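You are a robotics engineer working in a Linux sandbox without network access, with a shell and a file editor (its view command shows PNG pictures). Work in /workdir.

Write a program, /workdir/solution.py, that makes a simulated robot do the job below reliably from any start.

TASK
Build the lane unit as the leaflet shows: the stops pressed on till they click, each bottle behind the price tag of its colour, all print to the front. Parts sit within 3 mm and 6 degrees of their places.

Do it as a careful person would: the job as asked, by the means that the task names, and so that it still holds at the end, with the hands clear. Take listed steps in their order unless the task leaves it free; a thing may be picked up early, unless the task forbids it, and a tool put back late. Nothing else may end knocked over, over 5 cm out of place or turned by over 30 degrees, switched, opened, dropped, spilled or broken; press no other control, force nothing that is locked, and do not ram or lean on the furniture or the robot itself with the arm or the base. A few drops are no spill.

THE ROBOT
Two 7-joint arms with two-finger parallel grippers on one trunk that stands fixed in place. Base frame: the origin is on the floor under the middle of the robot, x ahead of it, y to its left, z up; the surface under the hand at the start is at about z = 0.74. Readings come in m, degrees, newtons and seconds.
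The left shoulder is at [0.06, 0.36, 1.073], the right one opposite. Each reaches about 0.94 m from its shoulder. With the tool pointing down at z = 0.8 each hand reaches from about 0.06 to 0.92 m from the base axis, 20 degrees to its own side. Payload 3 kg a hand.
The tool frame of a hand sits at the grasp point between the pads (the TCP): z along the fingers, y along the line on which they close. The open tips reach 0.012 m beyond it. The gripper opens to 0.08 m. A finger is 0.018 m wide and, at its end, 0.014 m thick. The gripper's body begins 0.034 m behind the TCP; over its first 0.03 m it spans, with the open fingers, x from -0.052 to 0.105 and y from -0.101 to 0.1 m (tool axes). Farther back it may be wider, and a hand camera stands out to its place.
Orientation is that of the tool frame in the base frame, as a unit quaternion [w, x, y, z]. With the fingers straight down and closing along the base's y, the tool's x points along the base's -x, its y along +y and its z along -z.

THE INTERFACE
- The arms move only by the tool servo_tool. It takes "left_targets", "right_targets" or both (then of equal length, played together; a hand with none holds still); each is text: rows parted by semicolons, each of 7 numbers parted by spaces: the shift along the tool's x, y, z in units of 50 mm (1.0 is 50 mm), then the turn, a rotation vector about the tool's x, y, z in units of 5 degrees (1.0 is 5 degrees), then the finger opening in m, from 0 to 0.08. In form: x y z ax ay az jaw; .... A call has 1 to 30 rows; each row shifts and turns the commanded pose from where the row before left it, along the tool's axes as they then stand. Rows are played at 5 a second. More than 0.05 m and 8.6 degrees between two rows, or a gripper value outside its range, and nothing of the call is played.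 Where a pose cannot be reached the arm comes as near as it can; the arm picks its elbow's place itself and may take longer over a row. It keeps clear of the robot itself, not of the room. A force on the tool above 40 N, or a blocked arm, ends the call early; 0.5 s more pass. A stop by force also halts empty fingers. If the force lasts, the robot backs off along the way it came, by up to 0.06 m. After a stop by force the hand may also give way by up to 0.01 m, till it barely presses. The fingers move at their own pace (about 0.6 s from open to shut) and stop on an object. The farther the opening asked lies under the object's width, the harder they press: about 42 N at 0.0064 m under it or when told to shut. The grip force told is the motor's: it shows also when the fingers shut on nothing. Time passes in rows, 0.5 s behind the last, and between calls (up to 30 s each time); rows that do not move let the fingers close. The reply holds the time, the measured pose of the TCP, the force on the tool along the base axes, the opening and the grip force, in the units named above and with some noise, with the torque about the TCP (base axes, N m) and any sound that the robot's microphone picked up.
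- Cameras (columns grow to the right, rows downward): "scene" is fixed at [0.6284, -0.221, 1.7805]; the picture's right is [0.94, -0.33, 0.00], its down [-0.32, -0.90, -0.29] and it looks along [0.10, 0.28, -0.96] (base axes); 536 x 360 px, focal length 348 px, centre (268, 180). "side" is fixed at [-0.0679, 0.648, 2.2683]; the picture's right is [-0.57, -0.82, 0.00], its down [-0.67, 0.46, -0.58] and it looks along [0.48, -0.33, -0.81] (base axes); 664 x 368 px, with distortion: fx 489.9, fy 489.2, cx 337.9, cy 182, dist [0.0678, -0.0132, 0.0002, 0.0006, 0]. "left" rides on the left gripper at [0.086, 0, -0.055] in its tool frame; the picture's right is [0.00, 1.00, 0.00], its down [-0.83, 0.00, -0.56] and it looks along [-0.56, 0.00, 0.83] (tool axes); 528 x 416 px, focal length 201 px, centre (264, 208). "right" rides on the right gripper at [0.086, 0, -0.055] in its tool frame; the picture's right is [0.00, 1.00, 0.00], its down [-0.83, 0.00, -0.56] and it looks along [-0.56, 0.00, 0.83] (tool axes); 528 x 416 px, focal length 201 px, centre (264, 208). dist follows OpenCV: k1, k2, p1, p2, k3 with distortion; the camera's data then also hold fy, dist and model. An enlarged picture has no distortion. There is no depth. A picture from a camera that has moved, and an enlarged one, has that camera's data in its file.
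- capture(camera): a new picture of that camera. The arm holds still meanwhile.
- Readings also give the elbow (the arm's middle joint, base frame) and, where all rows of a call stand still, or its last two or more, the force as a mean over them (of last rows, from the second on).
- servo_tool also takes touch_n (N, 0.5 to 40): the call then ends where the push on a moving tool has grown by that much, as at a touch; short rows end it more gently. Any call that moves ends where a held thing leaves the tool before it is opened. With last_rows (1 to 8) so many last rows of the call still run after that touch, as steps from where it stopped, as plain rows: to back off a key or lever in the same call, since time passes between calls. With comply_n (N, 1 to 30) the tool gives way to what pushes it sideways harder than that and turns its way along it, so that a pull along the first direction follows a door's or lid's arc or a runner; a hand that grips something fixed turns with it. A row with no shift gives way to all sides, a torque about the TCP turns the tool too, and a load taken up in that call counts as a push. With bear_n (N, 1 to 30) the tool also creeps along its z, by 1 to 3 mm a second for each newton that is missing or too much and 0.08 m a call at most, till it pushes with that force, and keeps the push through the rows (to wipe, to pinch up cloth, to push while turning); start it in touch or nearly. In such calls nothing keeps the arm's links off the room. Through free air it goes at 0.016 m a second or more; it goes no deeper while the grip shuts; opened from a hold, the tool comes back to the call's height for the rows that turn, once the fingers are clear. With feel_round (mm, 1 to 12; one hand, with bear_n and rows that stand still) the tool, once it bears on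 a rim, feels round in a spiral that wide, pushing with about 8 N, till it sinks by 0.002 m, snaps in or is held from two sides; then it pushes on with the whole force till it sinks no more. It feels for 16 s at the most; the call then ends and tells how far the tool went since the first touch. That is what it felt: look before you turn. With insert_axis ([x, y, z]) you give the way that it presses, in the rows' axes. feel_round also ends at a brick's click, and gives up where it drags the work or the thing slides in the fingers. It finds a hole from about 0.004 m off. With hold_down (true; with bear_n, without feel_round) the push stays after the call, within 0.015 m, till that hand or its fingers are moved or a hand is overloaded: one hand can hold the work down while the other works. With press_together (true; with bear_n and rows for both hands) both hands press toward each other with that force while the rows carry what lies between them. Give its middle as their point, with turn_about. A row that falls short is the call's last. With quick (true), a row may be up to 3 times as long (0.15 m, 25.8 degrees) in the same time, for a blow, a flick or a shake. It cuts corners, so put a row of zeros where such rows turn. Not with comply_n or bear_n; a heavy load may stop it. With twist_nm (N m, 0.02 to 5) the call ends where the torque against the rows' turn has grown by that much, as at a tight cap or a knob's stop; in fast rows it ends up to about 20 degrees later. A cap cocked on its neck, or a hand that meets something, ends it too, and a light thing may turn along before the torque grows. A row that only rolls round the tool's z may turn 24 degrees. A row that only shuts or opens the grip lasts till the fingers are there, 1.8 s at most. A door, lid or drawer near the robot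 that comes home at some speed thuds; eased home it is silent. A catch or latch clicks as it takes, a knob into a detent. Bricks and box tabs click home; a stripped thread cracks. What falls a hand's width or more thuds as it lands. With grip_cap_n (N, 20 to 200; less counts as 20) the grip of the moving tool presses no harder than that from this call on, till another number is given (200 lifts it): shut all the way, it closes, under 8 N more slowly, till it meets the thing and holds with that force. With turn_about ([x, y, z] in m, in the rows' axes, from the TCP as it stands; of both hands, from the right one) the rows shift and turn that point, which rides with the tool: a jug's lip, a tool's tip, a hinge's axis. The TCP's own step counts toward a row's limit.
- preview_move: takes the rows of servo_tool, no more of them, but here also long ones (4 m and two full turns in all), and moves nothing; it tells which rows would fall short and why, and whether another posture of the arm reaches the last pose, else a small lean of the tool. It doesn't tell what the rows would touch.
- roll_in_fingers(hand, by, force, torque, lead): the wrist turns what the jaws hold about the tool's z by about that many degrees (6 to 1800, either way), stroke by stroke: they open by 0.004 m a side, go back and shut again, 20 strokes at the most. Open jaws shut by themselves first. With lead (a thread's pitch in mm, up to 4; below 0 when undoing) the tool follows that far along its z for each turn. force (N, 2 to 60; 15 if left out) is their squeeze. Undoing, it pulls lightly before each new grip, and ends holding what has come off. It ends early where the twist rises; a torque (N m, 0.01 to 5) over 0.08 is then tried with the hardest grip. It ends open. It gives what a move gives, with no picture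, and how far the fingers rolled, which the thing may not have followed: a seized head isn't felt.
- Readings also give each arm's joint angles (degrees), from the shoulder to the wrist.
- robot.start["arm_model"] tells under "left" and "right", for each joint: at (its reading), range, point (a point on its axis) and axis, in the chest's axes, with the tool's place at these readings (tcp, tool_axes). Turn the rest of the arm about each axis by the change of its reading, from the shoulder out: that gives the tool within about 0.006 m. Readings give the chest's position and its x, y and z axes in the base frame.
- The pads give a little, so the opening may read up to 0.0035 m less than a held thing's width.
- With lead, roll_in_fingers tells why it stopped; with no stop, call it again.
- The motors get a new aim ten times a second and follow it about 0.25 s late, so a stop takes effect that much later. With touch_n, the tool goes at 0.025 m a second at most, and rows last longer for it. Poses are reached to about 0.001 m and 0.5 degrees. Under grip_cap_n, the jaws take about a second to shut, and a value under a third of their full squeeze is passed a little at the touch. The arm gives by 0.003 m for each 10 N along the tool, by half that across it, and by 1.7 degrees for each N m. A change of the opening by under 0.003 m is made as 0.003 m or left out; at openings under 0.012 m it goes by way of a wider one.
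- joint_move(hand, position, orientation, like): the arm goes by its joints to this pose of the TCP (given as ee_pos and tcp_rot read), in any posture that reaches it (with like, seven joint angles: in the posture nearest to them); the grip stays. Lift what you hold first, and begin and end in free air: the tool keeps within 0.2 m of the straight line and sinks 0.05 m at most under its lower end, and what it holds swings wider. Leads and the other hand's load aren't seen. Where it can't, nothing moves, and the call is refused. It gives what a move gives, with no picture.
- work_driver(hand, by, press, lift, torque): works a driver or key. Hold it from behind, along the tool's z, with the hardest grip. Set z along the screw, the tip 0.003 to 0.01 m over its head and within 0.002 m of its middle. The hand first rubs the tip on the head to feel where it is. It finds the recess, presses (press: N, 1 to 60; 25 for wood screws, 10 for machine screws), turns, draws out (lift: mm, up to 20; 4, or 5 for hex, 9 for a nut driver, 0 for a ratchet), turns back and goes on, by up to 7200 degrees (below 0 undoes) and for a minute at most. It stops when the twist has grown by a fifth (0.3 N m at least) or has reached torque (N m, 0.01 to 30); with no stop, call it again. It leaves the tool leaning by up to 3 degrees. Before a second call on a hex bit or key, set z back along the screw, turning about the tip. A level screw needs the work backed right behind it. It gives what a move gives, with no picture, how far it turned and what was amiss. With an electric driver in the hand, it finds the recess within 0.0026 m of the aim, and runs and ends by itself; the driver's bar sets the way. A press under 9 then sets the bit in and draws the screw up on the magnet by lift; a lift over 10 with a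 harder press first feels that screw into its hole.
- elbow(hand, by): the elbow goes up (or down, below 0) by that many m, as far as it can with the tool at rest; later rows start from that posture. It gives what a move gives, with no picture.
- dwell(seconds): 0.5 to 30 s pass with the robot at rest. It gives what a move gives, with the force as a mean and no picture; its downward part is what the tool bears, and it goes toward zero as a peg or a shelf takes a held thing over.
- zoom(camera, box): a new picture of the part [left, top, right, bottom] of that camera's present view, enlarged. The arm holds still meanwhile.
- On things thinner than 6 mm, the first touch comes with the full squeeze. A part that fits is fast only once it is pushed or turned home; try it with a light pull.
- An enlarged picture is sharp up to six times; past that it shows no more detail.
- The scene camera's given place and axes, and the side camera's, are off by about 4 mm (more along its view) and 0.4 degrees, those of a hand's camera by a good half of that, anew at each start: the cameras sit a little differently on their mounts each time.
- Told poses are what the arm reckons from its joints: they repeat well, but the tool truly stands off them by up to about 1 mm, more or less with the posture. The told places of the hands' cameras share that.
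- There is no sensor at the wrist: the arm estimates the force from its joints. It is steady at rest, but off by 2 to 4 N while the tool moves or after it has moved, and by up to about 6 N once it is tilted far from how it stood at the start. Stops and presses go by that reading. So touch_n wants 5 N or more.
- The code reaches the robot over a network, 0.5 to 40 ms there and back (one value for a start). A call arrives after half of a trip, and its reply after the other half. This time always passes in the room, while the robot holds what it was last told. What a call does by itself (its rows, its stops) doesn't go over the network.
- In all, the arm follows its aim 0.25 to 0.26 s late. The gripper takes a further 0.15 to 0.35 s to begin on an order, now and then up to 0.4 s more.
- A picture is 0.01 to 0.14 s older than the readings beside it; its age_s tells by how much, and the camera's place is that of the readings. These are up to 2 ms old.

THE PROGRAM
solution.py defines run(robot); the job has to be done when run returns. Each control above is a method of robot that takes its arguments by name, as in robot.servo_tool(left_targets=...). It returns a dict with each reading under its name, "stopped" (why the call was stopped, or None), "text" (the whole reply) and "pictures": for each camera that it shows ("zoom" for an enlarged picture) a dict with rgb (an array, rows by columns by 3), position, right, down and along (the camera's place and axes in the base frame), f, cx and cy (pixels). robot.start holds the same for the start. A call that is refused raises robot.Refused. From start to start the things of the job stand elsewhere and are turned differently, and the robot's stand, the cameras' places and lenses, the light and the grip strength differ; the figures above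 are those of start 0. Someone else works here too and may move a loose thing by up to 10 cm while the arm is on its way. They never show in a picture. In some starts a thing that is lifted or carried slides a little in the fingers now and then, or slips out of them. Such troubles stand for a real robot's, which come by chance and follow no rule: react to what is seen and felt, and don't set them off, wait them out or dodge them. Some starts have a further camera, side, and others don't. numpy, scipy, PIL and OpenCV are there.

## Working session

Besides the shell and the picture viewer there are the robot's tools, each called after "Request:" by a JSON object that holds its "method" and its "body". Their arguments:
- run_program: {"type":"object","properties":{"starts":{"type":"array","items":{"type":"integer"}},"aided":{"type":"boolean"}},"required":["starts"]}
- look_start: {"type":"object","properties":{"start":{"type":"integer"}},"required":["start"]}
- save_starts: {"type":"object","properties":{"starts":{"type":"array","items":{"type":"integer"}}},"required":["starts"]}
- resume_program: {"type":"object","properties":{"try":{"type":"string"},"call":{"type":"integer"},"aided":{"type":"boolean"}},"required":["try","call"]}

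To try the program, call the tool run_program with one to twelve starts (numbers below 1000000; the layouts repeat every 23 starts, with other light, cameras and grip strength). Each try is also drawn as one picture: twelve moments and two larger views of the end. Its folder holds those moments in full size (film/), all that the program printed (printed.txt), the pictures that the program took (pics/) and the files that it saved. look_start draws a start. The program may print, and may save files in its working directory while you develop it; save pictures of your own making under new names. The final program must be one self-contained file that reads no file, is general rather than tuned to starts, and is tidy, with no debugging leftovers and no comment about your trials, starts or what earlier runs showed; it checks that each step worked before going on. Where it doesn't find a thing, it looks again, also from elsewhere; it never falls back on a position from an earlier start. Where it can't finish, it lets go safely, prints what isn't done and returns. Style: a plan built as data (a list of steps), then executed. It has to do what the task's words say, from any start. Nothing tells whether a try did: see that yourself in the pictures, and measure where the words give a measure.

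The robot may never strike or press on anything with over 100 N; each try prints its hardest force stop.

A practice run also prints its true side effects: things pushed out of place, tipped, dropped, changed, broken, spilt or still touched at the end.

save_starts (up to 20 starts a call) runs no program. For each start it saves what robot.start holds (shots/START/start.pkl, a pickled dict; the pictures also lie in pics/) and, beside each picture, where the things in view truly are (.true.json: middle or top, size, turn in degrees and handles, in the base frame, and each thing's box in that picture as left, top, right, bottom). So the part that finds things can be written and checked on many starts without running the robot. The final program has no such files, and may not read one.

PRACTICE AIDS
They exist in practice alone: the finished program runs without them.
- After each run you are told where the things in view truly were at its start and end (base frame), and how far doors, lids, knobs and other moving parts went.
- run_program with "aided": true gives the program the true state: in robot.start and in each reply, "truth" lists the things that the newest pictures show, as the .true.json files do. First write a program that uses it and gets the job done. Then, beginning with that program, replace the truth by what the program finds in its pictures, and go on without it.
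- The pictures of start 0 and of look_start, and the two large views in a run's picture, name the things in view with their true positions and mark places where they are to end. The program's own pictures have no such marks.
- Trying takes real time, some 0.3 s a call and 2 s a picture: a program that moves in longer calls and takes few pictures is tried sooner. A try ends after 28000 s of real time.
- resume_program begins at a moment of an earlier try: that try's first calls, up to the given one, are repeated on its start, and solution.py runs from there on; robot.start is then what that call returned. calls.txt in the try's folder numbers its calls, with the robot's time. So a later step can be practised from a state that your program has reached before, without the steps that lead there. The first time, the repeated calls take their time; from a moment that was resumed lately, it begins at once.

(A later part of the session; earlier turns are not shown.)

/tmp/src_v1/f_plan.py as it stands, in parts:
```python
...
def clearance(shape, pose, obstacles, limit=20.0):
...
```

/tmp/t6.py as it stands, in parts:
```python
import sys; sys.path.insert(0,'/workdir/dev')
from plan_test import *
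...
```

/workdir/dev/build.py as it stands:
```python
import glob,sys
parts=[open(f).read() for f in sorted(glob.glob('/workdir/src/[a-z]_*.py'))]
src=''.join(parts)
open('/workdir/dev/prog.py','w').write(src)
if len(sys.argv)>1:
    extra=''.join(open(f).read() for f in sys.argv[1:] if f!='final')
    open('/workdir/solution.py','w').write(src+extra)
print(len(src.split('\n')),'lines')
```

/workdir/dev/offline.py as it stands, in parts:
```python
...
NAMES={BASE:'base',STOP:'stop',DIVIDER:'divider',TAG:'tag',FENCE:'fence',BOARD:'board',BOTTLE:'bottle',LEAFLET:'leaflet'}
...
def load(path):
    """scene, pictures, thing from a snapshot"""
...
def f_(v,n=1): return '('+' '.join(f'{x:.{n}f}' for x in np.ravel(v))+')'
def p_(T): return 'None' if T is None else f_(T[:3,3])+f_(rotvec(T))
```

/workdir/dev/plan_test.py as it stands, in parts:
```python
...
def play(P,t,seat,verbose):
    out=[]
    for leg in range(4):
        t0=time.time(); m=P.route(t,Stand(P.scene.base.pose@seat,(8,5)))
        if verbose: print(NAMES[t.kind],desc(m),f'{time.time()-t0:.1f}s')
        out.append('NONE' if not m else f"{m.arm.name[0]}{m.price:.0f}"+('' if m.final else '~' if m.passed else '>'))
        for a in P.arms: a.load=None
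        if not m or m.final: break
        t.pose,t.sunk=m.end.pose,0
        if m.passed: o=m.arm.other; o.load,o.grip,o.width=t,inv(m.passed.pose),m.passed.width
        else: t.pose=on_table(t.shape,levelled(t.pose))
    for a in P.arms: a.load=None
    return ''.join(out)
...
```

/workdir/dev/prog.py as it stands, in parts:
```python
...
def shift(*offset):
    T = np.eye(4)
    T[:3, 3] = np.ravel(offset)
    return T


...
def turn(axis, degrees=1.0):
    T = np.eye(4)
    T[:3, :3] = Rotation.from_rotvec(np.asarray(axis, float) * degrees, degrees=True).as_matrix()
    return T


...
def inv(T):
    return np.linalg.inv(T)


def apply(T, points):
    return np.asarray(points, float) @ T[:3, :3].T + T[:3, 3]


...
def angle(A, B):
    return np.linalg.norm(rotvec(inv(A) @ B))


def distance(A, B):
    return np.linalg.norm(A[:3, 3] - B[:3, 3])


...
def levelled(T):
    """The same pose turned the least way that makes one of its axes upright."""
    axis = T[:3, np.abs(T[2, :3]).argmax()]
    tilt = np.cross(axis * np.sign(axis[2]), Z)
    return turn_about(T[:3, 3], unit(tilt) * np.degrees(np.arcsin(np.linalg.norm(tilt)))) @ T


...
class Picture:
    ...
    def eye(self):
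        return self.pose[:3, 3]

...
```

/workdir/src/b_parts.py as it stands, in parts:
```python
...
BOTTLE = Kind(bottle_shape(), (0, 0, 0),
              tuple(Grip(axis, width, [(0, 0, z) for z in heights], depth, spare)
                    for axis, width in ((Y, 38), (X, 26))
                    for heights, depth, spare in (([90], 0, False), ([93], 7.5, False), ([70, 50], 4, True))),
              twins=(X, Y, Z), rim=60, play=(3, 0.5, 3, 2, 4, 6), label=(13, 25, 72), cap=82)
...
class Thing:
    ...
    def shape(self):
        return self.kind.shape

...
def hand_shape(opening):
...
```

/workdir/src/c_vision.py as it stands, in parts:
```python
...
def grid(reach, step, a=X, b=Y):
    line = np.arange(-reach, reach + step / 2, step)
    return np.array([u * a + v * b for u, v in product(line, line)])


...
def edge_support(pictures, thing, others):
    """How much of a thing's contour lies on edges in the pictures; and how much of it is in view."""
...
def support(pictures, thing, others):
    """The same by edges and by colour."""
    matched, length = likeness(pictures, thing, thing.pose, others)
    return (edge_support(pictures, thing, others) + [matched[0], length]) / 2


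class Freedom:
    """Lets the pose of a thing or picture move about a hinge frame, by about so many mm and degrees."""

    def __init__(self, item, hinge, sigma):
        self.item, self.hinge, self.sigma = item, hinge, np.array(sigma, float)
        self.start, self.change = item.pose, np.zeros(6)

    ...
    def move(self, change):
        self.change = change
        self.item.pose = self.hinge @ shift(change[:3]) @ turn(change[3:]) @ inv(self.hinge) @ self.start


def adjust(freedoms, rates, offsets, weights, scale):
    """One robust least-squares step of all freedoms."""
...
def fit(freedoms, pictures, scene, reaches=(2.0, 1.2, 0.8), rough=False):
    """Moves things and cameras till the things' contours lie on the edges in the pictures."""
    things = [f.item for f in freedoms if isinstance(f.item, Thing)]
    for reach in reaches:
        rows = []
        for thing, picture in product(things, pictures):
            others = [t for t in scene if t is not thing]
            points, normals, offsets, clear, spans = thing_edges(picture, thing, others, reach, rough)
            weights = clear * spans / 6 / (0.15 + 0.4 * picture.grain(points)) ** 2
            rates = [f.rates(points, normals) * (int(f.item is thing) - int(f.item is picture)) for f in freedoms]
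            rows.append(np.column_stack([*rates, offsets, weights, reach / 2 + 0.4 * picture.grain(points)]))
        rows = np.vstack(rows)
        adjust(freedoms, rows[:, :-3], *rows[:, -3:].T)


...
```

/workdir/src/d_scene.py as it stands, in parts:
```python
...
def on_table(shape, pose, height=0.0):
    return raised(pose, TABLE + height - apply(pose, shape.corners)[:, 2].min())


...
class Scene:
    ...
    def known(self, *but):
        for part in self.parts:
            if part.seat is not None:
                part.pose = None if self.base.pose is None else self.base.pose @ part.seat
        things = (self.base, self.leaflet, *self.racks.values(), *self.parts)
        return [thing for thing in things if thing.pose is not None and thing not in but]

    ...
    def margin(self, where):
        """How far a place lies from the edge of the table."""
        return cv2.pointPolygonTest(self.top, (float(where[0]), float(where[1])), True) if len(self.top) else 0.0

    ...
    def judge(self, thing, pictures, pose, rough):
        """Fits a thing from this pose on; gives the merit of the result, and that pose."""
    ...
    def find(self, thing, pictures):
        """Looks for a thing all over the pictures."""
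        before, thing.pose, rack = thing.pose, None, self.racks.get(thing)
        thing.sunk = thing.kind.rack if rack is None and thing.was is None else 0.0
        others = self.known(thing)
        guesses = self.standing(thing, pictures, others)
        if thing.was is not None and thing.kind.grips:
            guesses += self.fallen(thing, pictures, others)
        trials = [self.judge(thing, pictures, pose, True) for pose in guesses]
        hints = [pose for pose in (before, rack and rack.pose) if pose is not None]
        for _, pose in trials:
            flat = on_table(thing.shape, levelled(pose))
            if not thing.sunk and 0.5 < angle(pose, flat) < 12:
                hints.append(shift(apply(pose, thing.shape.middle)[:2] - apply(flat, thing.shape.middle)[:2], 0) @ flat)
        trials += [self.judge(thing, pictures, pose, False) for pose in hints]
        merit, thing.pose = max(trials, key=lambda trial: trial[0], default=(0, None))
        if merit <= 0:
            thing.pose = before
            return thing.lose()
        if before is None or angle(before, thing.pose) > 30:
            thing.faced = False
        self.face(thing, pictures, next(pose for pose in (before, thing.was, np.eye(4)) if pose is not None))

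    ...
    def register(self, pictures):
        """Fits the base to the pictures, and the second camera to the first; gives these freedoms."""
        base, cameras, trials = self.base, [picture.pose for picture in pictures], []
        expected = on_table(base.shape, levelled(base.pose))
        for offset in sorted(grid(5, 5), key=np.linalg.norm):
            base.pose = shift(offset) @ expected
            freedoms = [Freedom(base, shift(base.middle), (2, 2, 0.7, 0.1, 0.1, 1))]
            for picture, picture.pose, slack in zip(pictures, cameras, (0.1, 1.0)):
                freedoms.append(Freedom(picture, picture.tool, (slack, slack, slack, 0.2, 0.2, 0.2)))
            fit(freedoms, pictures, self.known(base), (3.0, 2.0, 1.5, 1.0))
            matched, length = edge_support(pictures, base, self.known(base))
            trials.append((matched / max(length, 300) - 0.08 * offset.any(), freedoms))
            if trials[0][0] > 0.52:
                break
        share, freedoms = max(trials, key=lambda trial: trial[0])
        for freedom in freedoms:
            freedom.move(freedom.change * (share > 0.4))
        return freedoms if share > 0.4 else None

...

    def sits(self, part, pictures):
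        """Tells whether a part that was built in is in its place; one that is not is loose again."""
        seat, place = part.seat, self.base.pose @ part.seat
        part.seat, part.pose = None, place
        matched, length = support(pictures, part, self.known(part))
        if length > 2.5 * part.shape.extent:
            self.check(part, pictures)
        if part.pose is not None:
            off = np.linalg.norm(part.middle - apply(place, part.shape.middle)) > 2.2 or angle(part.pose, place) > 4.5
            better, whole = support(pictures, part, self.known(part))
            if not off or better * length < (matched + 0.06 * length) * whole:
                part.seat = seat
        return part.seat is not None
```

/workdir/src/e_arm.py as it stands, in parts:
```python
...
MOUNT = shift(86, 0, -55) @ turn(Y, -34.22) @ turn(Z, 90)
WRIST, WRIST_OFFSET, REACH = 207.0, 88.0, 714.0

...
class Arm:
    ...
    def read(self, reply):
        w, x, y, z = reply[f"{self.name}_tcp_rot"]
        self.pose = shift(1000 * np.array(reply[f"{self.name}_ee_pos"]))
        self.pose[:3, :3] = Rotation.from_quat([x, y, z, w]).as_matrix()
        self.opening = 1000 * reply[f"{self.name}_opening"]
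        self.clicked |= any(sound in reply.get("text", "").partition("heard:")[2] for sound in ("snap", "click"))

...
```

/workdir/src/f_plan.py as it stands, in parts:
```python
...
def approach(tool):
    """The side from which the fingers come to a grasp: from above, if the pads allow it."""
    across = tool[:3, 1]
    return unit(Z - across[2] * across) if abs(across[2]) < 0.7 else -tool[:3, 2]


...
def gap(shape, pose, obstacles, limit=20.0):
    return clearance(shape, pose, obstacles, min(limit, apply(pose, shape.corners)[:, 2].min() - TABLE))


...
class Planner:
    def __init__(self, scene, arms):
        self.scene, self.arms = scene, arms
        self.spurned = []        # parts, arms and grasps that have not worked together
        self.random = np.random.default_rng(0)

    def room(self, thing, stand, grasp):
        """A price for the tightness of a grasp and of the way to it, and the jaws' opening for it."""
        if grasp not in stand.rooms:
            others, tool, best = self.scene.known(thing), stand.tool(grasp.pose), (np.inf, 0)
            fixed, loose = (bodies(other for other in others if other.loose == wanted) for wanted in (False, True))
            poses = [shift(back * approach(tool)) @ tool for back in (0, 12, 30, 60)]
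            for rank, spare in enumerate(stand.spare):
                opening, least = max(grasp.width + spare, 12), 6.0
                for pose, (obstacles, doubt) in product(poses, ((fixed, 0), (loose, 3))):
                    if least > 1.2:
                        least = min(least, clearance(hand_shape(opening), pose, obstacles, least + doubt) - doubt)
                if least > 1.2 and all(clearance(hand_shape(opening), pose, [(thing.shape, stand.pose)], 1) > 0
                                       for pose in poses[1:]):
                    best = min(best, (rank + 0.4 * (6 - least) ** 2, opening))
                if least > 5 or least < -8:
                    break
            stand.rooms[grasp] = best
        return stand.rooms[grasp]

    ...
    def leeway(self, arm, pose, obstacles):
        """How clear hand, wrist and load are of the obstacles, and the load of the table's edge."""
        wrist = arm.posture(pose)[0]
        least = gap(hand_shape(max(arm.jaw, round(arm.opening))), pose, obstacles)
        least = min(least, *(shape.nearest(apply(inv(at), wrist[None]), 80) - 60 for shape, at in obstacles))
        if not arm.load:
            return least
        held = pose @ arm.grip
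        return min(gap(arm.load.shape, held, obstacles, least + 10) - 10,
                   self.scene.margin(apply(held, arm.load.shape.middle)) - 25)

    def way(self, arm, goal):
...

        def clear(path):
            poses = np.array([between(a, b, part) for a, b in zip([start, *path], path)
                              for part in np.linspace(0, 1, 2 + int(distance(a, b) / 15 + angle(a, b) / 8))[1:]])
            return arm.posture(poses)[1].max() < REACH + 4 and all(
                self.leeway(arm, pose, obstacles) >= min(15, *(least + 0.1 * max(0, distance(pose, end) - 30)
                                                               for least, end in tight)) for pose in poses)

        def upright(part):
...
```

```bash
cd /workdir && cp -r src /tmp/src_v2 && python3 - <<'E'
import re
def sub(f,a,b,n=1):
    s=open(f).read(); assert s.count(a)==n,(f,a,s.count(a)); open(f,'w').write(s.replace(a,b))
d='src/d_scene.py'; c='src/c_vision.py'; p='src/f_plan.py'; b='src/b_parts.py'; e='src/e_arm.py'
sub(d,'''            if not thing.sunk and 0.5 < angle(pose, flat) < 12:
                hints.append(shift(apply(pose, thing.shape.middle)[:2] - apply(flat, thing.shape.middle)[:2], 0) @ flat)
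''','''            if not thing.sunk and angle(pose, flat) < 12:
                hints.append(shift(apply(pose - flat, thing.shape.middle) * [1, 1, 0]) @ flat)
''')
sub(c,'''    def __init__(self, item, hinge, sigma):
        self.item, self.hinge, self.sigma = item, hinge, np.array(sigma, float)
''','''    def __init__(self, item, hinge, sigma, riders=()):
        self.item, self.hinge, self.sigma, self.riders = item, hinge, np.array(sigma, float), riders
''')
sub(c,'''inv(self.hinge) @ self.start
''','''inv(self.hinge) @ self.start
        for rider in self.riders:
            rider.pose = self.item.pose @ rider.seat
''')
sub(c,'''    things = [f.item for f in freedoms if isinstance(f.item, Thing)]
    for reach in reaches:
        rows = []
        for thing, picture in product(things, pictures):
''','''    things = [(f, thing) for f in freedoms if isinstance(f.item, Thing) for thing in (f.item, *f.riders)]
    for reach in reaches:
        rows = []
        for (own, thing), picture in product(things, pictures):
''')
sub(c,"(int(f.item is thing) - int(f.item is picture))","(int(f is own) - int(f.item is picture))")
sub(d,'''        """Fits the base to the pictures, and the second camera to the first; gives these freedoms."""
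        base, cameras, trials = self.base, [picture.pose for picture in pictures], []
        expected = on_table(base.shape, levelled(base.pose))
        for offset in sorted(grid(5, 5), key=np.linalg.norm):
            base.pose = shift(offset) @ expected
            freedoms = [Freedom(base, shift(base.middle), (2, 2, 0.7, 0.1, 0.1, 1))]
''','''        """Fits the base with its parts to the pictures, and the second camera to the first; gives these freedoms."""
        base, cameras, trials = self.base, [picture.pose for picture in pictures], []
        riders = [part for part in self.parts if part.seat is not None and part.kind is not BOTTLE]
        expected = on_table(base.shape, levelled(base.pose))
        for offset in sorted(grid(5, 5), key=np.linalg.norm):
            base.pose = shift(offset) @ expected
            freedoms = [Freedom(base, shift(base.middle), (2, 2, 0.7, 0.1, 0.1, 1), riders)]
''')
sub(d,'''            fit(freedoms, pictures, self.known(base), (3.0, 2.0, 1.5, 1.0))
            matched, length = edge_support(pictures, base, self.known(base))
''','''            fit(freedoms, pictures, self.known(), (3.0, 2.0, 1.5, 1.0))
            matched, length = sum(edge_support(pictures, thing, self.known(thing)) for thing in (base, *riders))
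''')
s=open(d).read(); i=s.index('    def sits(')
open(d,'w').write(s[:i]+'''    def sits(self, part, pictures):
        """Tells whether a part that was built in is in its place; one that is not is loose again."""
        seat, place = part.seat, self.base.pose @ part.seat
        part.seat = None
        if self.judge(part, pictures, place, False)[0] > -np.inf:
            matched, length = support(pictures, part, self.known(part))
            if matched < 0.42 * length:
                part.pose = part.was = place
                self.find(part, pictures)
            if part.pose is None or angle(part.pose, place) > 5:
                return False
            if np.any(np.abs(apply(part.pose - place, part.shape.middle)) > (4, 3, 3)):
                return False
        part.seat = seat
        return True
''')
sub(p,'''            poses = [shift(back * approach(tool)) @ tool for back in (0, 12, 30, 60)]
            for rank, spare in enumerate(stand.spare):
                opening, least = max(grasp.width + spare, 12), 6.0
''','''            poses = [shift(back * approach(tool)) @ tool for back in (0, 12, 30, 60)]
            shut = clearance(hand_shape(grasp.width), tool, fixed, 6)
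            for rank, spare in enumerate(stand.spare):
                opening, least = max(grasp.width + spare, 12), shut
''')
sub(p,'''        """How clear hand, wrist and load are of the obstacles, and the load of the table's edge."""''','''        """How clear hand, wrist and load are of the obstacles, and how far the load is from the table's edge."""''')
sub(p,'''        if not arm.load:
            return least
        held = pose @ arm.grip
        return min(gap(arm.load.shape, held, obstacles, least + 10) - 10,
                   self.scene.margin(apply(held, arm.load.shape.middle)) - 25)
''','''        if not arm.load:
            return np.array([least, 15])
        held = pose @ arm.grip
        return np.array([gap(arm.load.shape, held, obstacles, least + 10) - 10,
                         self.scene.margin(apply(held, arm.load.shape.middle)) - 25])
''')
sub(p,'''        def clear(path):
''','''        def needed(pose):
            return np.min([(15, 15), *(least + [0.1 * max(0, distance(pose, end) - 30), -5] for least, end in tight)], 0)

        def clear(path):
''')
sub(p,'''                self.leeway(arm, pose, obstacles) >= min(15, *(least + 0.1 * max(0, distance(pose, end) - 30)
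                                                               for least, end in tight)) for pose in poses)
''','''                np.all(self.leeway(arm, pose, obstacles) >= needed(pose)) for pose in poses)
''')
sub(b,"(([90], 0, False), ([93], 7.5, False), ([70, 50], 4, True))),","(([90], 0, False), ([93], 7.5, False), ([93], 12.5, True),\n                                                  ([70, 50], 4, True))),")
sub(e,"207.0, 88.0, 714.0","207.0, 88.0, 715.0")
E
python3 dev/build.py; cat /tmp/t6.py; cat > /tmp/t7.py <<'E'
import sys; sys.path.insert(0,'/workdir/dev')
from offline import *
import glob
for run in sys.argv[1:]:
  for f in sorted(glob.glob(f'/workdir/runs/{run}/s*_reg.pkl')):
    S,pics,t=load(f); t0=time.time(); b=S.base.pose
    r=S.register(pics); rid=[p for p in S.parts if p.seat is not None and p.kind is not BOTTLE]
    m,l=sum(edge_support(pics,x,S.known(x)) for x in (S.base,*rid)); m0,l0=edge_support(pics,S.base,S.known(S.base))
    print(f[-12:-8],len(rid),bool(r),f'{m/l:.2f} {m0/l0:.2f}',p_(b),'->',p_(S.base.pose),f'{time.time()-t0:.1f}s')
E
python3 /tmp/t7.py 014_start3
```

```text
1733 lines
import sys; sys.path.insert(0,'/workdir/dev')
from plan_test import *
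for i in (0,14,19,9,15,6):
    S,arms=scene_of(i); P=Planner(S,arms)
    for kind,seat in SEQ[:11]:
        c=[p for p in S.parts if p.kind is kind and p.seat is None]; c[0].seat=seat; c[0].sunk=0
    B=[p for p in S.parts if p.kind is BOTTLE and p.pose is not None]
    b=max(B,key=lambda b:b.pose[0,3]); T=b.pose
    for o in B:
        if o is not b: o.pose=None
    for y in (56,0,-56):
        b.pose=T; print(i,y,play(P,b,shift(-21,y,14),True))
s034 0 True 0.83 0.83 (763.6 98.9 740.0)(0.0 0.0 0.1) -> (764.6 98.9 739.7)(-0.0 -0.0 0.0) 0.2s
s059 1 True 0.79 0.82 (764.5 98.9 739.7)(-0.0 0.0 0.0) -> (764.4 100.5 740.6)(-0.0 0.0 0.1) 0.3s
s087 2 True 0.76 0.82 (764.3 100.6 740.6)(-0.0 0.0 0.1) -> (764.4 98.9 739.7)(0.0 -0.0 -0.1) 0.3s
s119 3 True 0.74 0.82 (764.2 98.8 739.7)(-0.0 0.0 -0.0) -> (764.4 98.7 739.6)(-0.0 -0.0 -0.1) 0.4s
s130 4 True 0.74 0.82 (764.4 98.7 739.4)(-0.0 -0.0 -0.0) -> (764.8 99.3 739.1)(-0.1 0.1 -0.0) 0.5s
s148 4 True 0.74 0.81 (764.5 98.6 739.1)(-0.0 -0.0 -0.1) -> (764.4 99.1 739.9)(0.0 -0.0 -0.0) 0.5s
s158 5 True 0.76 0.82 (764.4 98.9 739.7)(-0.0 -0.0 -0.0) -> (764.4 99.4 739.5)(-0.0 0.0 0.0) 0.6s
s176 5 True 0.73 0.78 (764.4 98.9 739.3)(0.0 -0.0 -0.1) -> (764.4 99.1 739.9)(0.0 0.0 0.0) 0.5s
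s192 5 True 0.69 0.72 (764.3 99.1 739.8)(-0.0 -0.0 -0.1) -> (764.4 99.0 739.8)(0.0 0.0 -0.0) 0.5s
s196 6 True 0.75 0.77 (764.4 98.9 739.7)(-0.0 -0.0 -0.1) -> (764.2 98.8 739.8)(0.0 0.0 0.0) 0.6s
s214 6 True 0.72 0.74 (764.3 99.0 739.4)(0.0 -0.1 -0.1) -> (764.5 99.0 739.8)(0.0 0.0 0.0) 0.5s
s224 6 True 0.63 0.64 (764.4 99.1 739.7)(-0.0 0.0 -0.1) -> (764.1 99.1 739.8)(0.0 -0.1 -0.4) 0.5s
s228 7 True 0.71 0.69 (764.2 99.3 739.8)(-0.1 -0.1 -0.6) -> (763.7 98.5 739.9)(0.0 0.0 -0.3) 0.6s
s246 7 True 0.72 0.70 (764.0 98.9 739.6)(0.0 -0.1 -0.5) -> (763.6 100.8 740.5)(-0.0 0.0 -0.2) 0.6s
s254 7 True 0.68 0.64 (763.8 100.8 740.4)(0.0 -0.0 -0.2) -> (762.9 100.0 740.6)(0.0 0.0 -0.3) 0.6s
s258 8 True 0.69 0.65 (762.8 100.0 740.6)(0.0 -0.0 -0.3) -> (762.6 99.9 740.4)(0.0 0.0 -0.3) 0.7s
s276 8 True 0.70 0.64 (762.8 100.2 739.8)(-0.0 -0.1 -0.4) -> (763.2 99.7 740.5)(0.0 0.1 -0.4) 0.7s
s283 8 True 0.70 0.63 (763.5 99.6 740.4)(0.0 0.1 -0.5) -> (763.0 99.4 740.6)(0.0 0.1 -0.4) 0.7s
s288 8 True 0.70 0.64 (766.7 99.7 740.2)(0.0 0.0 -0.1) -> (762.9 99.5 740.7)(0.0 0.1 -0.4) 0.7s
s293 8 True 0.73 0.69 (762.9 99.5 740.7)(0.0 0.0 -0.5) -> (762.9 99.7 740.6)(0.0 0.1 -0.4) 0.7s
s305 9 True 0.70 0.63 (763.2 99.6 740.6)(0.0 0.0 -0.5) -> (763.1 99.7 740.6)(-0.0 0.1 -0.4) 0.8s
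s326 9 True 0.71 0.68 (765.0 98.9 739.7)(0.0 -0.1 -0.4) -> (762.7 99.2 740.7)(-0.0 0.0 -0.3) 0.8s
s341 10 True 0.75 0.68 (763.1 99.2 739.6)(0.0 -0.1 -0.2) -> (762.5 99.0 740.4)(-0.0 0.0 -0.3) 0.9s
s378 10 True 0.70 0.63 (762.5 99.4 739.9)(-0.1 -0.1 -0.4) -> (763.1 98.8 740.0)(-0.0 0.0 -0.4) 0.9s
s393 11 True 0.72 0.63 (763.2 99.0 739.4)(-0.0 -0.1 -0.6) -> (763.1 98.9 740.0)(-0.0 -0.0 -0.4) 1.0s
s412 11 True 0.73 0.61 (762.5 98.7 739.3)(0.0 -0.1 -0.5) -> (762.6 99.7 740.9)(-0.0 0.1 -0.4) 0.9s
s420 11 True 0.72 0.59 (762.5 99.6 740.6)(0.0 0.0 -0.4) -> (763.0 100.0 741.0)(-0.0 0.1 -0.4) 0.9s
s441 11 True 0.73 0.65 (762.8 99.4 740.4)(0.0 -0.1 -0.4) -> (762.5 99.3 740.4)(0.0 0.1 -0.4) 0.9s
s448 11 True 0.74 0.64 (762.3 99.5 739.9)(0.0 0.0 -0.4) -> (762.8 99.1 740.5)(0.0 0.1 -0.3) 0.8s
s466 11 True 0.74 0.65 (762.6 99.2 739.8)(0.0 -0.0 -0.3) -> (762.6 99.2 740.5)(-0.0 0.0 -0.4) 0.9s
s477 11 True 0.75 0.64 (763.1 99.4 739.6)(0.0 -0.0 -0.2) -> (762.6 99.3 740.3)(-0.0 0.0 -0.4) 0.9s
s497 11 True 0.70 0.60 (763.1 99.2 739.6)(-0.0 -0.0 -0.3) -> (762.3 98.4 739.8)(0.0 -0.0 -0.4) 0.8s
s506 11 True 0.72 0.64 (762.9 100.4 740.1)(-0.1 -0.0 -0.5) -> (762.5 98.4 739.7)(0.0 -0.0 -0.4) 0.8s
s522 11 True 0.64 0.62 (763.4 101.4 740.0)(-0.1 -0.1 -0.7) -> (762.5 102.1 740.2)(0.1 -0.1 -0.2) 0.8s
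s537 12 True 0.75 0.71 (763.0 100.2 739.4)(0.0 -0.0 -0.4) -> (762.8 98.5 740.0)(0.0 -0.0 -0.5) 0.9s
s549 12 True 0.75 0.70 (763.3 99.3 739.5)(0.0 -0.0 -0.4) -> (762.8 98.3 739.6)(-0.0 0.0 -0.4) 1.0s
```

```bash
cd /workdir && W=220 dev/lg 014_start3 517 537
```

```text
[518]     l t=648.0 9  (830.7 120.8 941.3) F (1.4 1.9 -1.7) op 4.0 
[519]     l t=649.8 6 {'touch_n': 8} (831.1 120.3 916.1) F (0.4 0.7 -1.3) op 4.0 
[519]   felt False part on base (67.1 -0.9 40.1)(-0.1 0.2 -0.0) from (68.1 -0.2 65.3)(-0.0 -0.4 -0.1)
[522] register True sup 0.68 e 0.63 len 10.6 (762.5 103.0 740.1)(-0.0 -0.1 -0.4) ['(-1.64 0.70 -0.45 -0.18 -0.12 -0.15)']
[522] in_hand board/teal sup 0.79 e 0.89 len 8.0 slid (2.1 0.0 -0.5)(0.2 -0.0 -0.2) on base (67.2 2.2 40.2)(-0.3 0.4 -0.2) 
[523]     l t=652.4 1  (830.2 117.5 916.3) F (1.6 1.6 -0.6) op 4.0 
[524]     l t=653.3 2 {'touch_n': 8} (830.4 117.9 908.6) F (3.0 1.9 1.3) op 4.0 
[524]   felt False part on base (68.2 0.1 33.2)(-0.2 -0.3 -0.2) from (67.0 0.7 40.7)(0.3 0.1 0.3)
[525]     l t=654.0 1  (831.0 116.5 908.9) F (4.0 2.2 0.7) op 4.0 
[526]     l t=654.8 1  (829.7 117.4 907.9) F (4.9 1.5 -0.5) op 4.0 
[527]     l t=655.5 1  (831.3 117.4 908.9) F (3.6 1.5 -0.9) op 4.0 
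[528]     l t=656.2 1  (830.0 118.4 908.2) F (2.2 1.7 -0.2) op 4.0 
[529]     l t=656.9 1  (830.6 117.0 908.4) F (2.3 0.8 -0.8) op 4.0 
[530]     l t=657.6 1  (830.5 117.0 908.8) F (2.8 1.1 -1.1) op 4.0 
[531]     l t=658.4 1  (830.8 118.0 908.0) F (3.4 0.4 -0.3) op 4.0 
[532]     l t=659.1 1  (830.0 117.1 908.1) F (3.4 0.1 -0.6) op 4.0 
[533]     l t=660.8 5 {'touch_n': 6} (830.3 117.7 890.2) F (4.0 0.9 1.5) op 4.0 stopped in row 5 (left hand): TOUCH
[533]   felt True part on base (67.5 0.1 14.7)(-0.1 -0.1 -0.2) from (67.0 -1.1 32.7)(-0.3 -0.0 -0.2)
[534]     l t=662.2 1  (830.3 117.7 890.3) F (4.2 0.8 1.5) op 11.9 
[535]     l t=663.9 6  (830.9 117.4 960.2) F (2.7 1.3 -0.1) op 11.9 
[537] register True sup 0.74 e 0.75 len 10.2 (763.3 99.3 739.5)(0.0 -0.0 -0.4) ['(0.21 -0.65 -1.69 0.10 -0.01 -0.05)']
[537] check board/teal sup 0.78 e 0.86 len 9.3 moved (-0.2 -0.6 1.5)(-0.2 -0.1 -0.0)
[537] sits board/teal True sup 0.65 e 0.63 len 9.2
```

View /workdir/runs/014_start3/o522_hand.jpg

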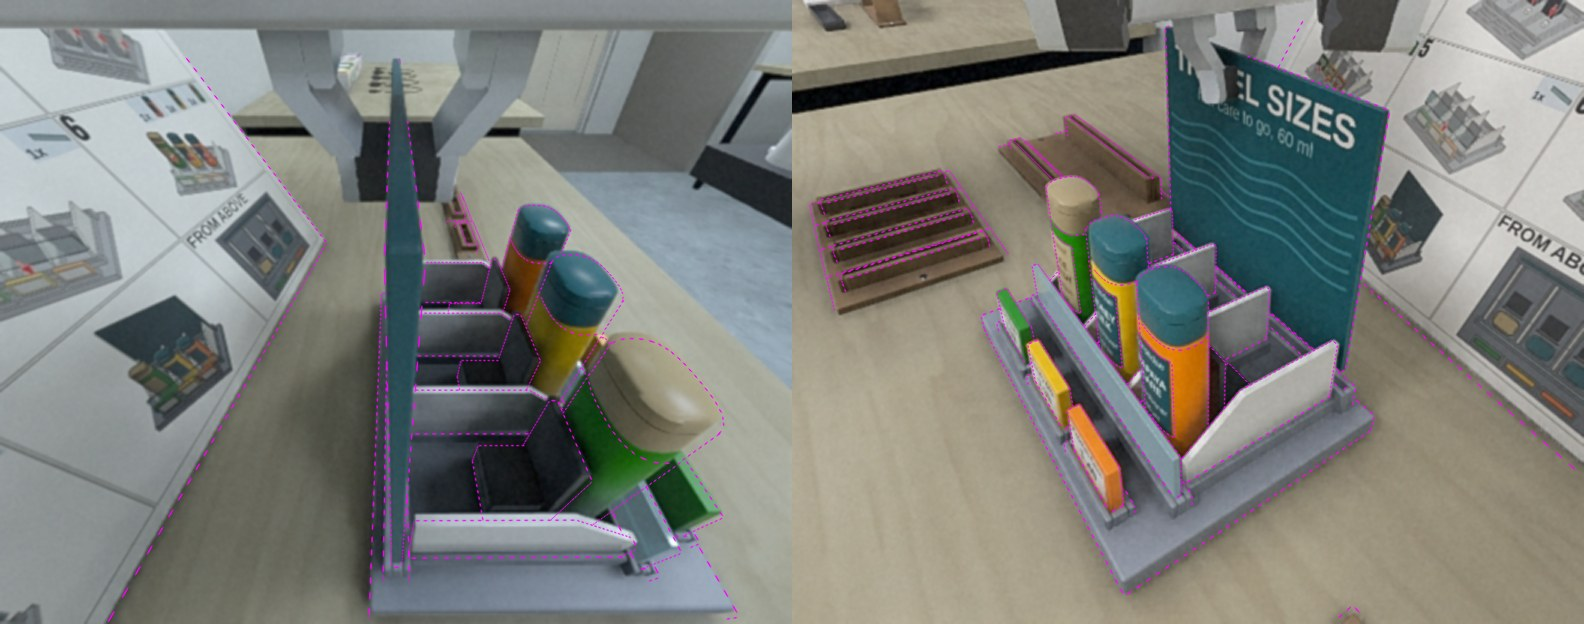

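```bash
cd /workdir && cat > /tmp/t8.py <<'E'
import sys; sys.path.insert(0,'/workdir/dev')
from offline import *
import glob
for run in sys.argv[1:]:
  for f in sorted(glob.glob(f'/workdir/runs/{run}/s*_sits*.pkl')):
    S,pics,t=load(f); S.register(pics); S.known()
    seat=t.seat; place=S.base.pose@seat
    t.seat=None; m=S.judge(t,pics,place,False)[0]; a,l=support(pics,t,S.known(t))
    out=f"{f.split('/')[-1][:11]:11} {NAMES[t.kind]:7} {a/l:.2f} len {l/t.shape.extent:4.1f} {f_(apply(t.pose-place,t.shape.middle))} {angle(t.pose,place):.1f} | "
    # wrong expectations: part really lies off the seat by these
    for name,T in (('ok',np.eye(4)),('z-5',shift(0,0,-5)),('z-9',shift(0,0,-9)),('x6',shift(6,0,0)),('y5',shift(0,5,0)),('rz9',turn(Z,9)),('gone',shift(0,0,70))):
        if name!='ok' and f.split('/')[-1][1:4] not in ('130','258','393','420','537','464'): continue
        t.seat=seat@T; t.was=None; S.known(); out+=f"{name}:{int(S.sits(t,pics))} "
    print(out)
E
python3 /tmp/t8.py 014_start3 014_start14
```

```text
s130_sits12 divider 0.93 len  7.4 (-0.3 0.3 0.3) 0.5 | ok:1 z-5:1 z-9:1 x6:1 y5:0 rz9:0 gone:1 
s158_sits11 divider 0.91 len  7.4 (-0.4 0.1 0.3) 0.3 | ok:1 
s196_sits14 divider 0.92 len  7.5 (0.5 -0.2 0.2) 0.4 | ok:1 
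s228_sits13 divider 0.95 len  7.9 (0.5 0.0 0.2) 0.2 | ok:1 
s258_sits5. tag     0.90 len 12.1 (0.0 -0.1 0.1) 0.4 | ok:1 z-5:1 z-9:0 x6:0 y5:1 rz9:0 gone:1 
s305_sits7. tag     0.94 len  9.7 (0.3 0.5 0.1) 1.1 | ok:1 
s341_sits6. tag     0.93 len  8.0 (-0.2 -0.4 0.3) 0.5 | ok:1 
s393_sits1. fence   0.84 len  6.6 (0.0 0.5 -0.1) 0.2 | ok:1 z-5:0 z-9:1 x6:0 y5:1 rz9:0 gone:0 
s420_sits4. bottle  0.79 len 11.1 (-0.9 -0.9 0.1) 1.5 | ok:1 z-5:1 z-9:1 x6:0 y5:0 rz9:0 gone:0 
s448_sits2. bottle  0.80 len 10.9 (-2.0 1.1 0.2) 1.0 | ok:1 
s477_sits3. bottle  0.60 len  6.6 (0.6 -2.2 0.5) 1.5 | ok:1 
s506_sits2. bottle  0.67 len  7.9 (0.1 1.2 0.5) 0.8 | ok:1 
s537_sits0. board   0.78 len  9.2 (-0.0 0.1 0.1) 0.1 | ok:1 z-5:1 z-9:1 x6:0 y5:1 rz9:0 gone:1 
s549_sits0. board   0.88 len  4.6 (0.1 0.1 -0.1) 0.2 | ok:1 
s549_sits1. fence   0.90 len  5.3 (0.0 0.3 -0.1) 0.3 | ok:1 
s549_sits11 divider 0.81 len  3.7 (-0.4 0.3 0.7) 0.0 | ok:1 
s549_sits12 divider 0.89 len  4.6 (-0.2 0.2 0.5) 0.4 | ok:1 
s549_sits13 divider 0.88 len  4.7 (0.4 -0.3 0.3) 0.4 | ok:1 
s549_sits14 divider 0.80 len  3.7 (0.3 -0.4 0.6) 0.1 | ok:1 
s549_sits2. bottle  0.58 len 10.5 (-0.9 0.6 0.3) 1.2 | ok:1 
s549_sits3. bottle  0.50 len 12.0 (0.8 -0.3 0.9) 1.5 | ok:1 
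s549_sits4. bottle  0.65 len 10.8 (-0.8 -0.4 0.3) 0.9 | ok:1 
s549_sits5. tag     0.77 len  7.6 (0.2 -0.5 0.1) 0.7 | ok:1 
s549_sits6. tag     0.71 len  7.8 (-0.2 -0.4 0.4) 0.5 | ok:1 
s549_sits7. tag     0.66 len 10.3 (0.3 0.6 -0.1) 2.0 | ok:1 
s143_sits11 divider 0.81 len  7.8 (-0.2 0.4 0.3) 0.5 | ok:1 
s181_sits14 divider 0.93 len  7.5 (0.2 0.0 0.1) 0.2 | ok:1 
s209_sits12 divider 0.96 len  7.9 (-0.0 -0.3 0.2) 0.4 | ok:1 
s244_sits13 divider 0.95 len  7.5 (0.4 -0.1 0.2) 0.6 | ok:1 
s281_sits5. tag     0.91 len 12.1 (0.2 -0.2 0.2) 0.5 | ok:1 
s312_sits7. tag     0.89 len 16.3 (0.1 0.1 0.1) 0.5 | ok:1 
s341_sits6. tag     0.89 len 13.6 (-0.2 0.2 0.1) 0.5 | ok:1 
s394_sits1. fence   0.84 len  7.4 (-0.2 0.2 -0.1) 0.5 | ok:1 
s424_sits2. bottle  0.69 len 12.1 (0.1 1.6 0.5) 1.1 | ok:1 
s464_sits3. bottle  0.64 len  7.3 (-0.9 1.7 0.6) 1.2 | ok:1 z-5:0 z-9:0 x6:0 y5:1 rz9:0 gone:0 
```

```bash
cd /workdir && python3 - <<'E'
d='src/d_scene.py'
s=open(d).read(); i=s.index('    def sits(')
open(d,'w').write(s[:i]+'''    def sits(self, part, pictures):
        """Tells whether a part that was built in is in its place; one that is not is loose again."""
        seat, place, trials = part.seat, self.base.pose @ part.seat, []
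        part.seat = None
        for offset in (0 * Z, 5 * Z, 10 * Z, 5 * Y, -5 * Y):
            merit, pose = self.judge(part, pictures, shift(offset) @ place, False)
            matched, length = support(pictures, part, self.known(part))
            trials.append((1.0 if merit == -np.inf else matched / length) * 1.0)
            trials[-1] = (trials[-1] - (0.1 if merit > -np.inf else 1) * offset.any(), pose)
        share, part.pose = max(trials, key=lambda trial: trial[0])
        if share < 0.42:
            part.pose = part.was = place
            self.find(part, pictures)
        if part.pose is not None and angle(part.pose, place) < 5:
            if np.all(np.abs(apply(part.pose - place, part.shape.middle)) < (4, 3, 3)):
                part.seat = seat
        self.dbg=[round(t[0],2) for t in trials]
        return part.seat is not None
''')
E
python3 dev/build.py; sed -i 's/out+=f"{name}:{int(S.sits(t,pics))} "/out+=f"{name}:{int(S.sits(t,pics))} "+(str(np.array(S.dbg)) if name=="ok" else "")/' /tmp/t8.py;  python3 /tmp/t8.py 014_start3 014_start14
```

```text
1736 lines
s130_sits12 divider 0.93 len  7.4 (-0.3 0.3 0.3) 0.5 | ok:1 [0.93 0.83 0.52 0.18 0.02]z-5:0 z-9:0 x6:1 y5:0 rz9:0 gone:1 
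s158_sits11 divider 0.91 len  7.4 (-0.4 0.1 0.3) 0.3 | ok:1 [0.91 0.53 0.43 0.31 0.02]
s196_sits14 divider 0.92 len  7.5 (0.5 -0.2 0.2) 0.4 | ok:1 [ 0.92  0.55  0.46  0.3  -0.05]
s228_sits13 divider 0.95 len  7.9 (0.5 0.0 0.2) 0.2 | ok:1 [ 0.95  0.52  0.49  0.07 -0.  ]
s258_sits5. tag     0.90 len 12.1 (0.0 -0.1 0.1) 0.4 | ok:1 [0.9  0.69 0.18 0.46 0.48]z-5:0 z-9:0 x6:0 y5:0 rz9:0 gone:1 
s305_sits7. tag     0.94 len  9.7 (0.3 0.5 0.1) 1.1 | ok:1 [0.94 0.35 0.22 0.42 0.38]
s341_sits6. tag     0.93 len  8.0 (-0.2 -0.4 0.3) 0.5 | ok:1 [0.93 0.83 0.45 0.83 0.83]
s393_sits1. fence   0.84 len  6.6 (0.0 0.5 -0.1) 0.2 | ok:1 [0.84 0.46 0.45 0.64 0.62]z-5:0 z-9:0 x6:0 y5:1 rz9:0 gone:0 
s420_sits4. bottle  0.79 len 11.1 (-0.9 -0.9 0.1) 1.5 | ok:1 [0.79 0.43 0.34 0.16 0.33]z-5:0 z-9:0 x6:0 y5:0 rz9:0 gone:0 
s448_sits2. bottle  0.80 len 10.9 (-2.0 1.1 0.2) 1.0 | ok:1 [0.8  0.38 0.38 0.39 0.3 ]
s477_sits3. bottle  0.60 len  6.6 (0.6 -2.2 0.5) 1.5 | ok:1 [0.6  0.5  0.26 0.47 0.5 ]
s506_sits2. bottle  0.67 len  7.9 (0.1 1.2 0.5) 0.8 | ok:1 [0.67 0.57 0.24 0.55 0.52]
s537_sits0. board   0.78 len  9.2 (-0.0 0.1 0.1) 0.1 | ok:1 [0.78 0.55 0.49 0.54 0.68]z-5:1 z-9:0 x6:0 y5:0 rz9:0 gone:1 
s549_sits0. board   0.88 len  4.6 (0.1 0.1 -0.1) 0.2 | ok:1 [0.88 0.58 0.6  0.27 0.28]
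s549_sits1. fence   0.90 len  5.3 (0.0 0.3 -0.1) 0.3 | ok:1 [0.9  0.8  0.34 0.7  0.71]
s549_sits11 divider 0.81 len  3.7 (-0.4 0.3 0.7) 0.0 | ok:1 [0.81 0.71 0.14 0.06 0.02]
s549_sits12 divider 0.89 len  4.6 (-0.2 0.2 0.5) 0.4 | ok:1 [0.89 0.79 0.55 0.18 0.04]
s549_sits13 divider 0.88 len  4.7 (0.4 -0.3 0.3) 0.4 | ok:1 [0.88 0.78 0.53 0.1  0.12]
s549_sits14 divider 0.80 len  3.7 (0.3 -0.4 0.6) 0.1 | ok:1 [ 0.8   0.69  0.12  0.01 -0.02]
s549_sits2. bottle  0.58 len 10.5 (-0.9 0.6 0.3) 1.2 | ok:1 [0.58 0.47 0.19 0.4  0.23]
s549_sits3. bottle  0.50 len 12.0 (0.8 -0.3 0.9) 1.5 | ok:1 [0.5  0.4  0.16 0.16 0.35]
s549_sits4. bottle  0.65 len 10.8 (-0.8 -0.4 0.3) 0.9 | ok:1 [0.65 0.55 0.23 0.25 0.31]
s549_sits5. tag     0.77 len  7.6 (0.2 -0.5 0.1) 0.7 | ok:1 [0.77 0.56 0.55 0.48 0.53]
s549_sits6. tag     0.71 len  7.8 (-0.2 -0.4 0.4) 0.5 | ok:1 [0.71 0.62 0.6  0.5  0.54]
s549_sits7. tag     0.66 len 10.3 (0.3 0.6 -0.1) 2.0 | ok:1 [0.66 0.57 0.57 0.55 0.64]
s143_sits11 divider 0.81 len  7.8 (-0.2 0.4 0.3) 0.5 | ok:1 [0.81 0.46 0.43 0.29 0.08]
s181_sits14 divider 0.93 len  7.5 (0.2 0.0 0.1) 0.2 | ok:1 [0.93 0.55 0.43 0.08 0.04]
s209_sits12 divider 0.96 len  7.9 (-0.0 -0.3 0.2) 0.4 | ok:1 [ 0.96  0.56  0.55 -0.04  0.01]
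s244_sits13 divider 0.95 len  7.5 (0.4 -0.1 0.2) 0.6 | ok:1 [ 0.95  0.56  0.5  -0.03  0.  ]
s281_sits5. tag     0.91 len 12.1 (0.2 -0.2 0.2) 0.5 | ok:1 [0.91 0.24 0.2  0.45 0.45]
s312_sits7. tag     0.89 len 16.3 (0.1 0.1 0.1) 0.5 | ok:1 [0.89 0.27 0.08 0.55 0.55]
s341_sits6. tag     0.89 len 13.6 (-0.2 0.2 0.1) 0.5 | ok:1 [0.89 0.42 0.3  0.79 0.79]
s394_sits1. fence   0.84 len  7.4 (-0.2 0.2 -0.1) 0.5 | ok:1 [0.84 0.48 0.39 0.64 0.64]
s424_sits2. bottle  0.69 len 12.1 (0.1 1.6 0.5) 1.1 | ok:1 [0.69 0.59 0.33 0.28 0.17]
s464_sits3. bottle  0.64 len  7.3 (-0.9 1.7 0.6) 1.2 | ok:1 [0.64 0.54 0.23 0.5  0.53]z-5:0 z-9:0 x6:0 y5:1 rz9:0 gone:0 
```

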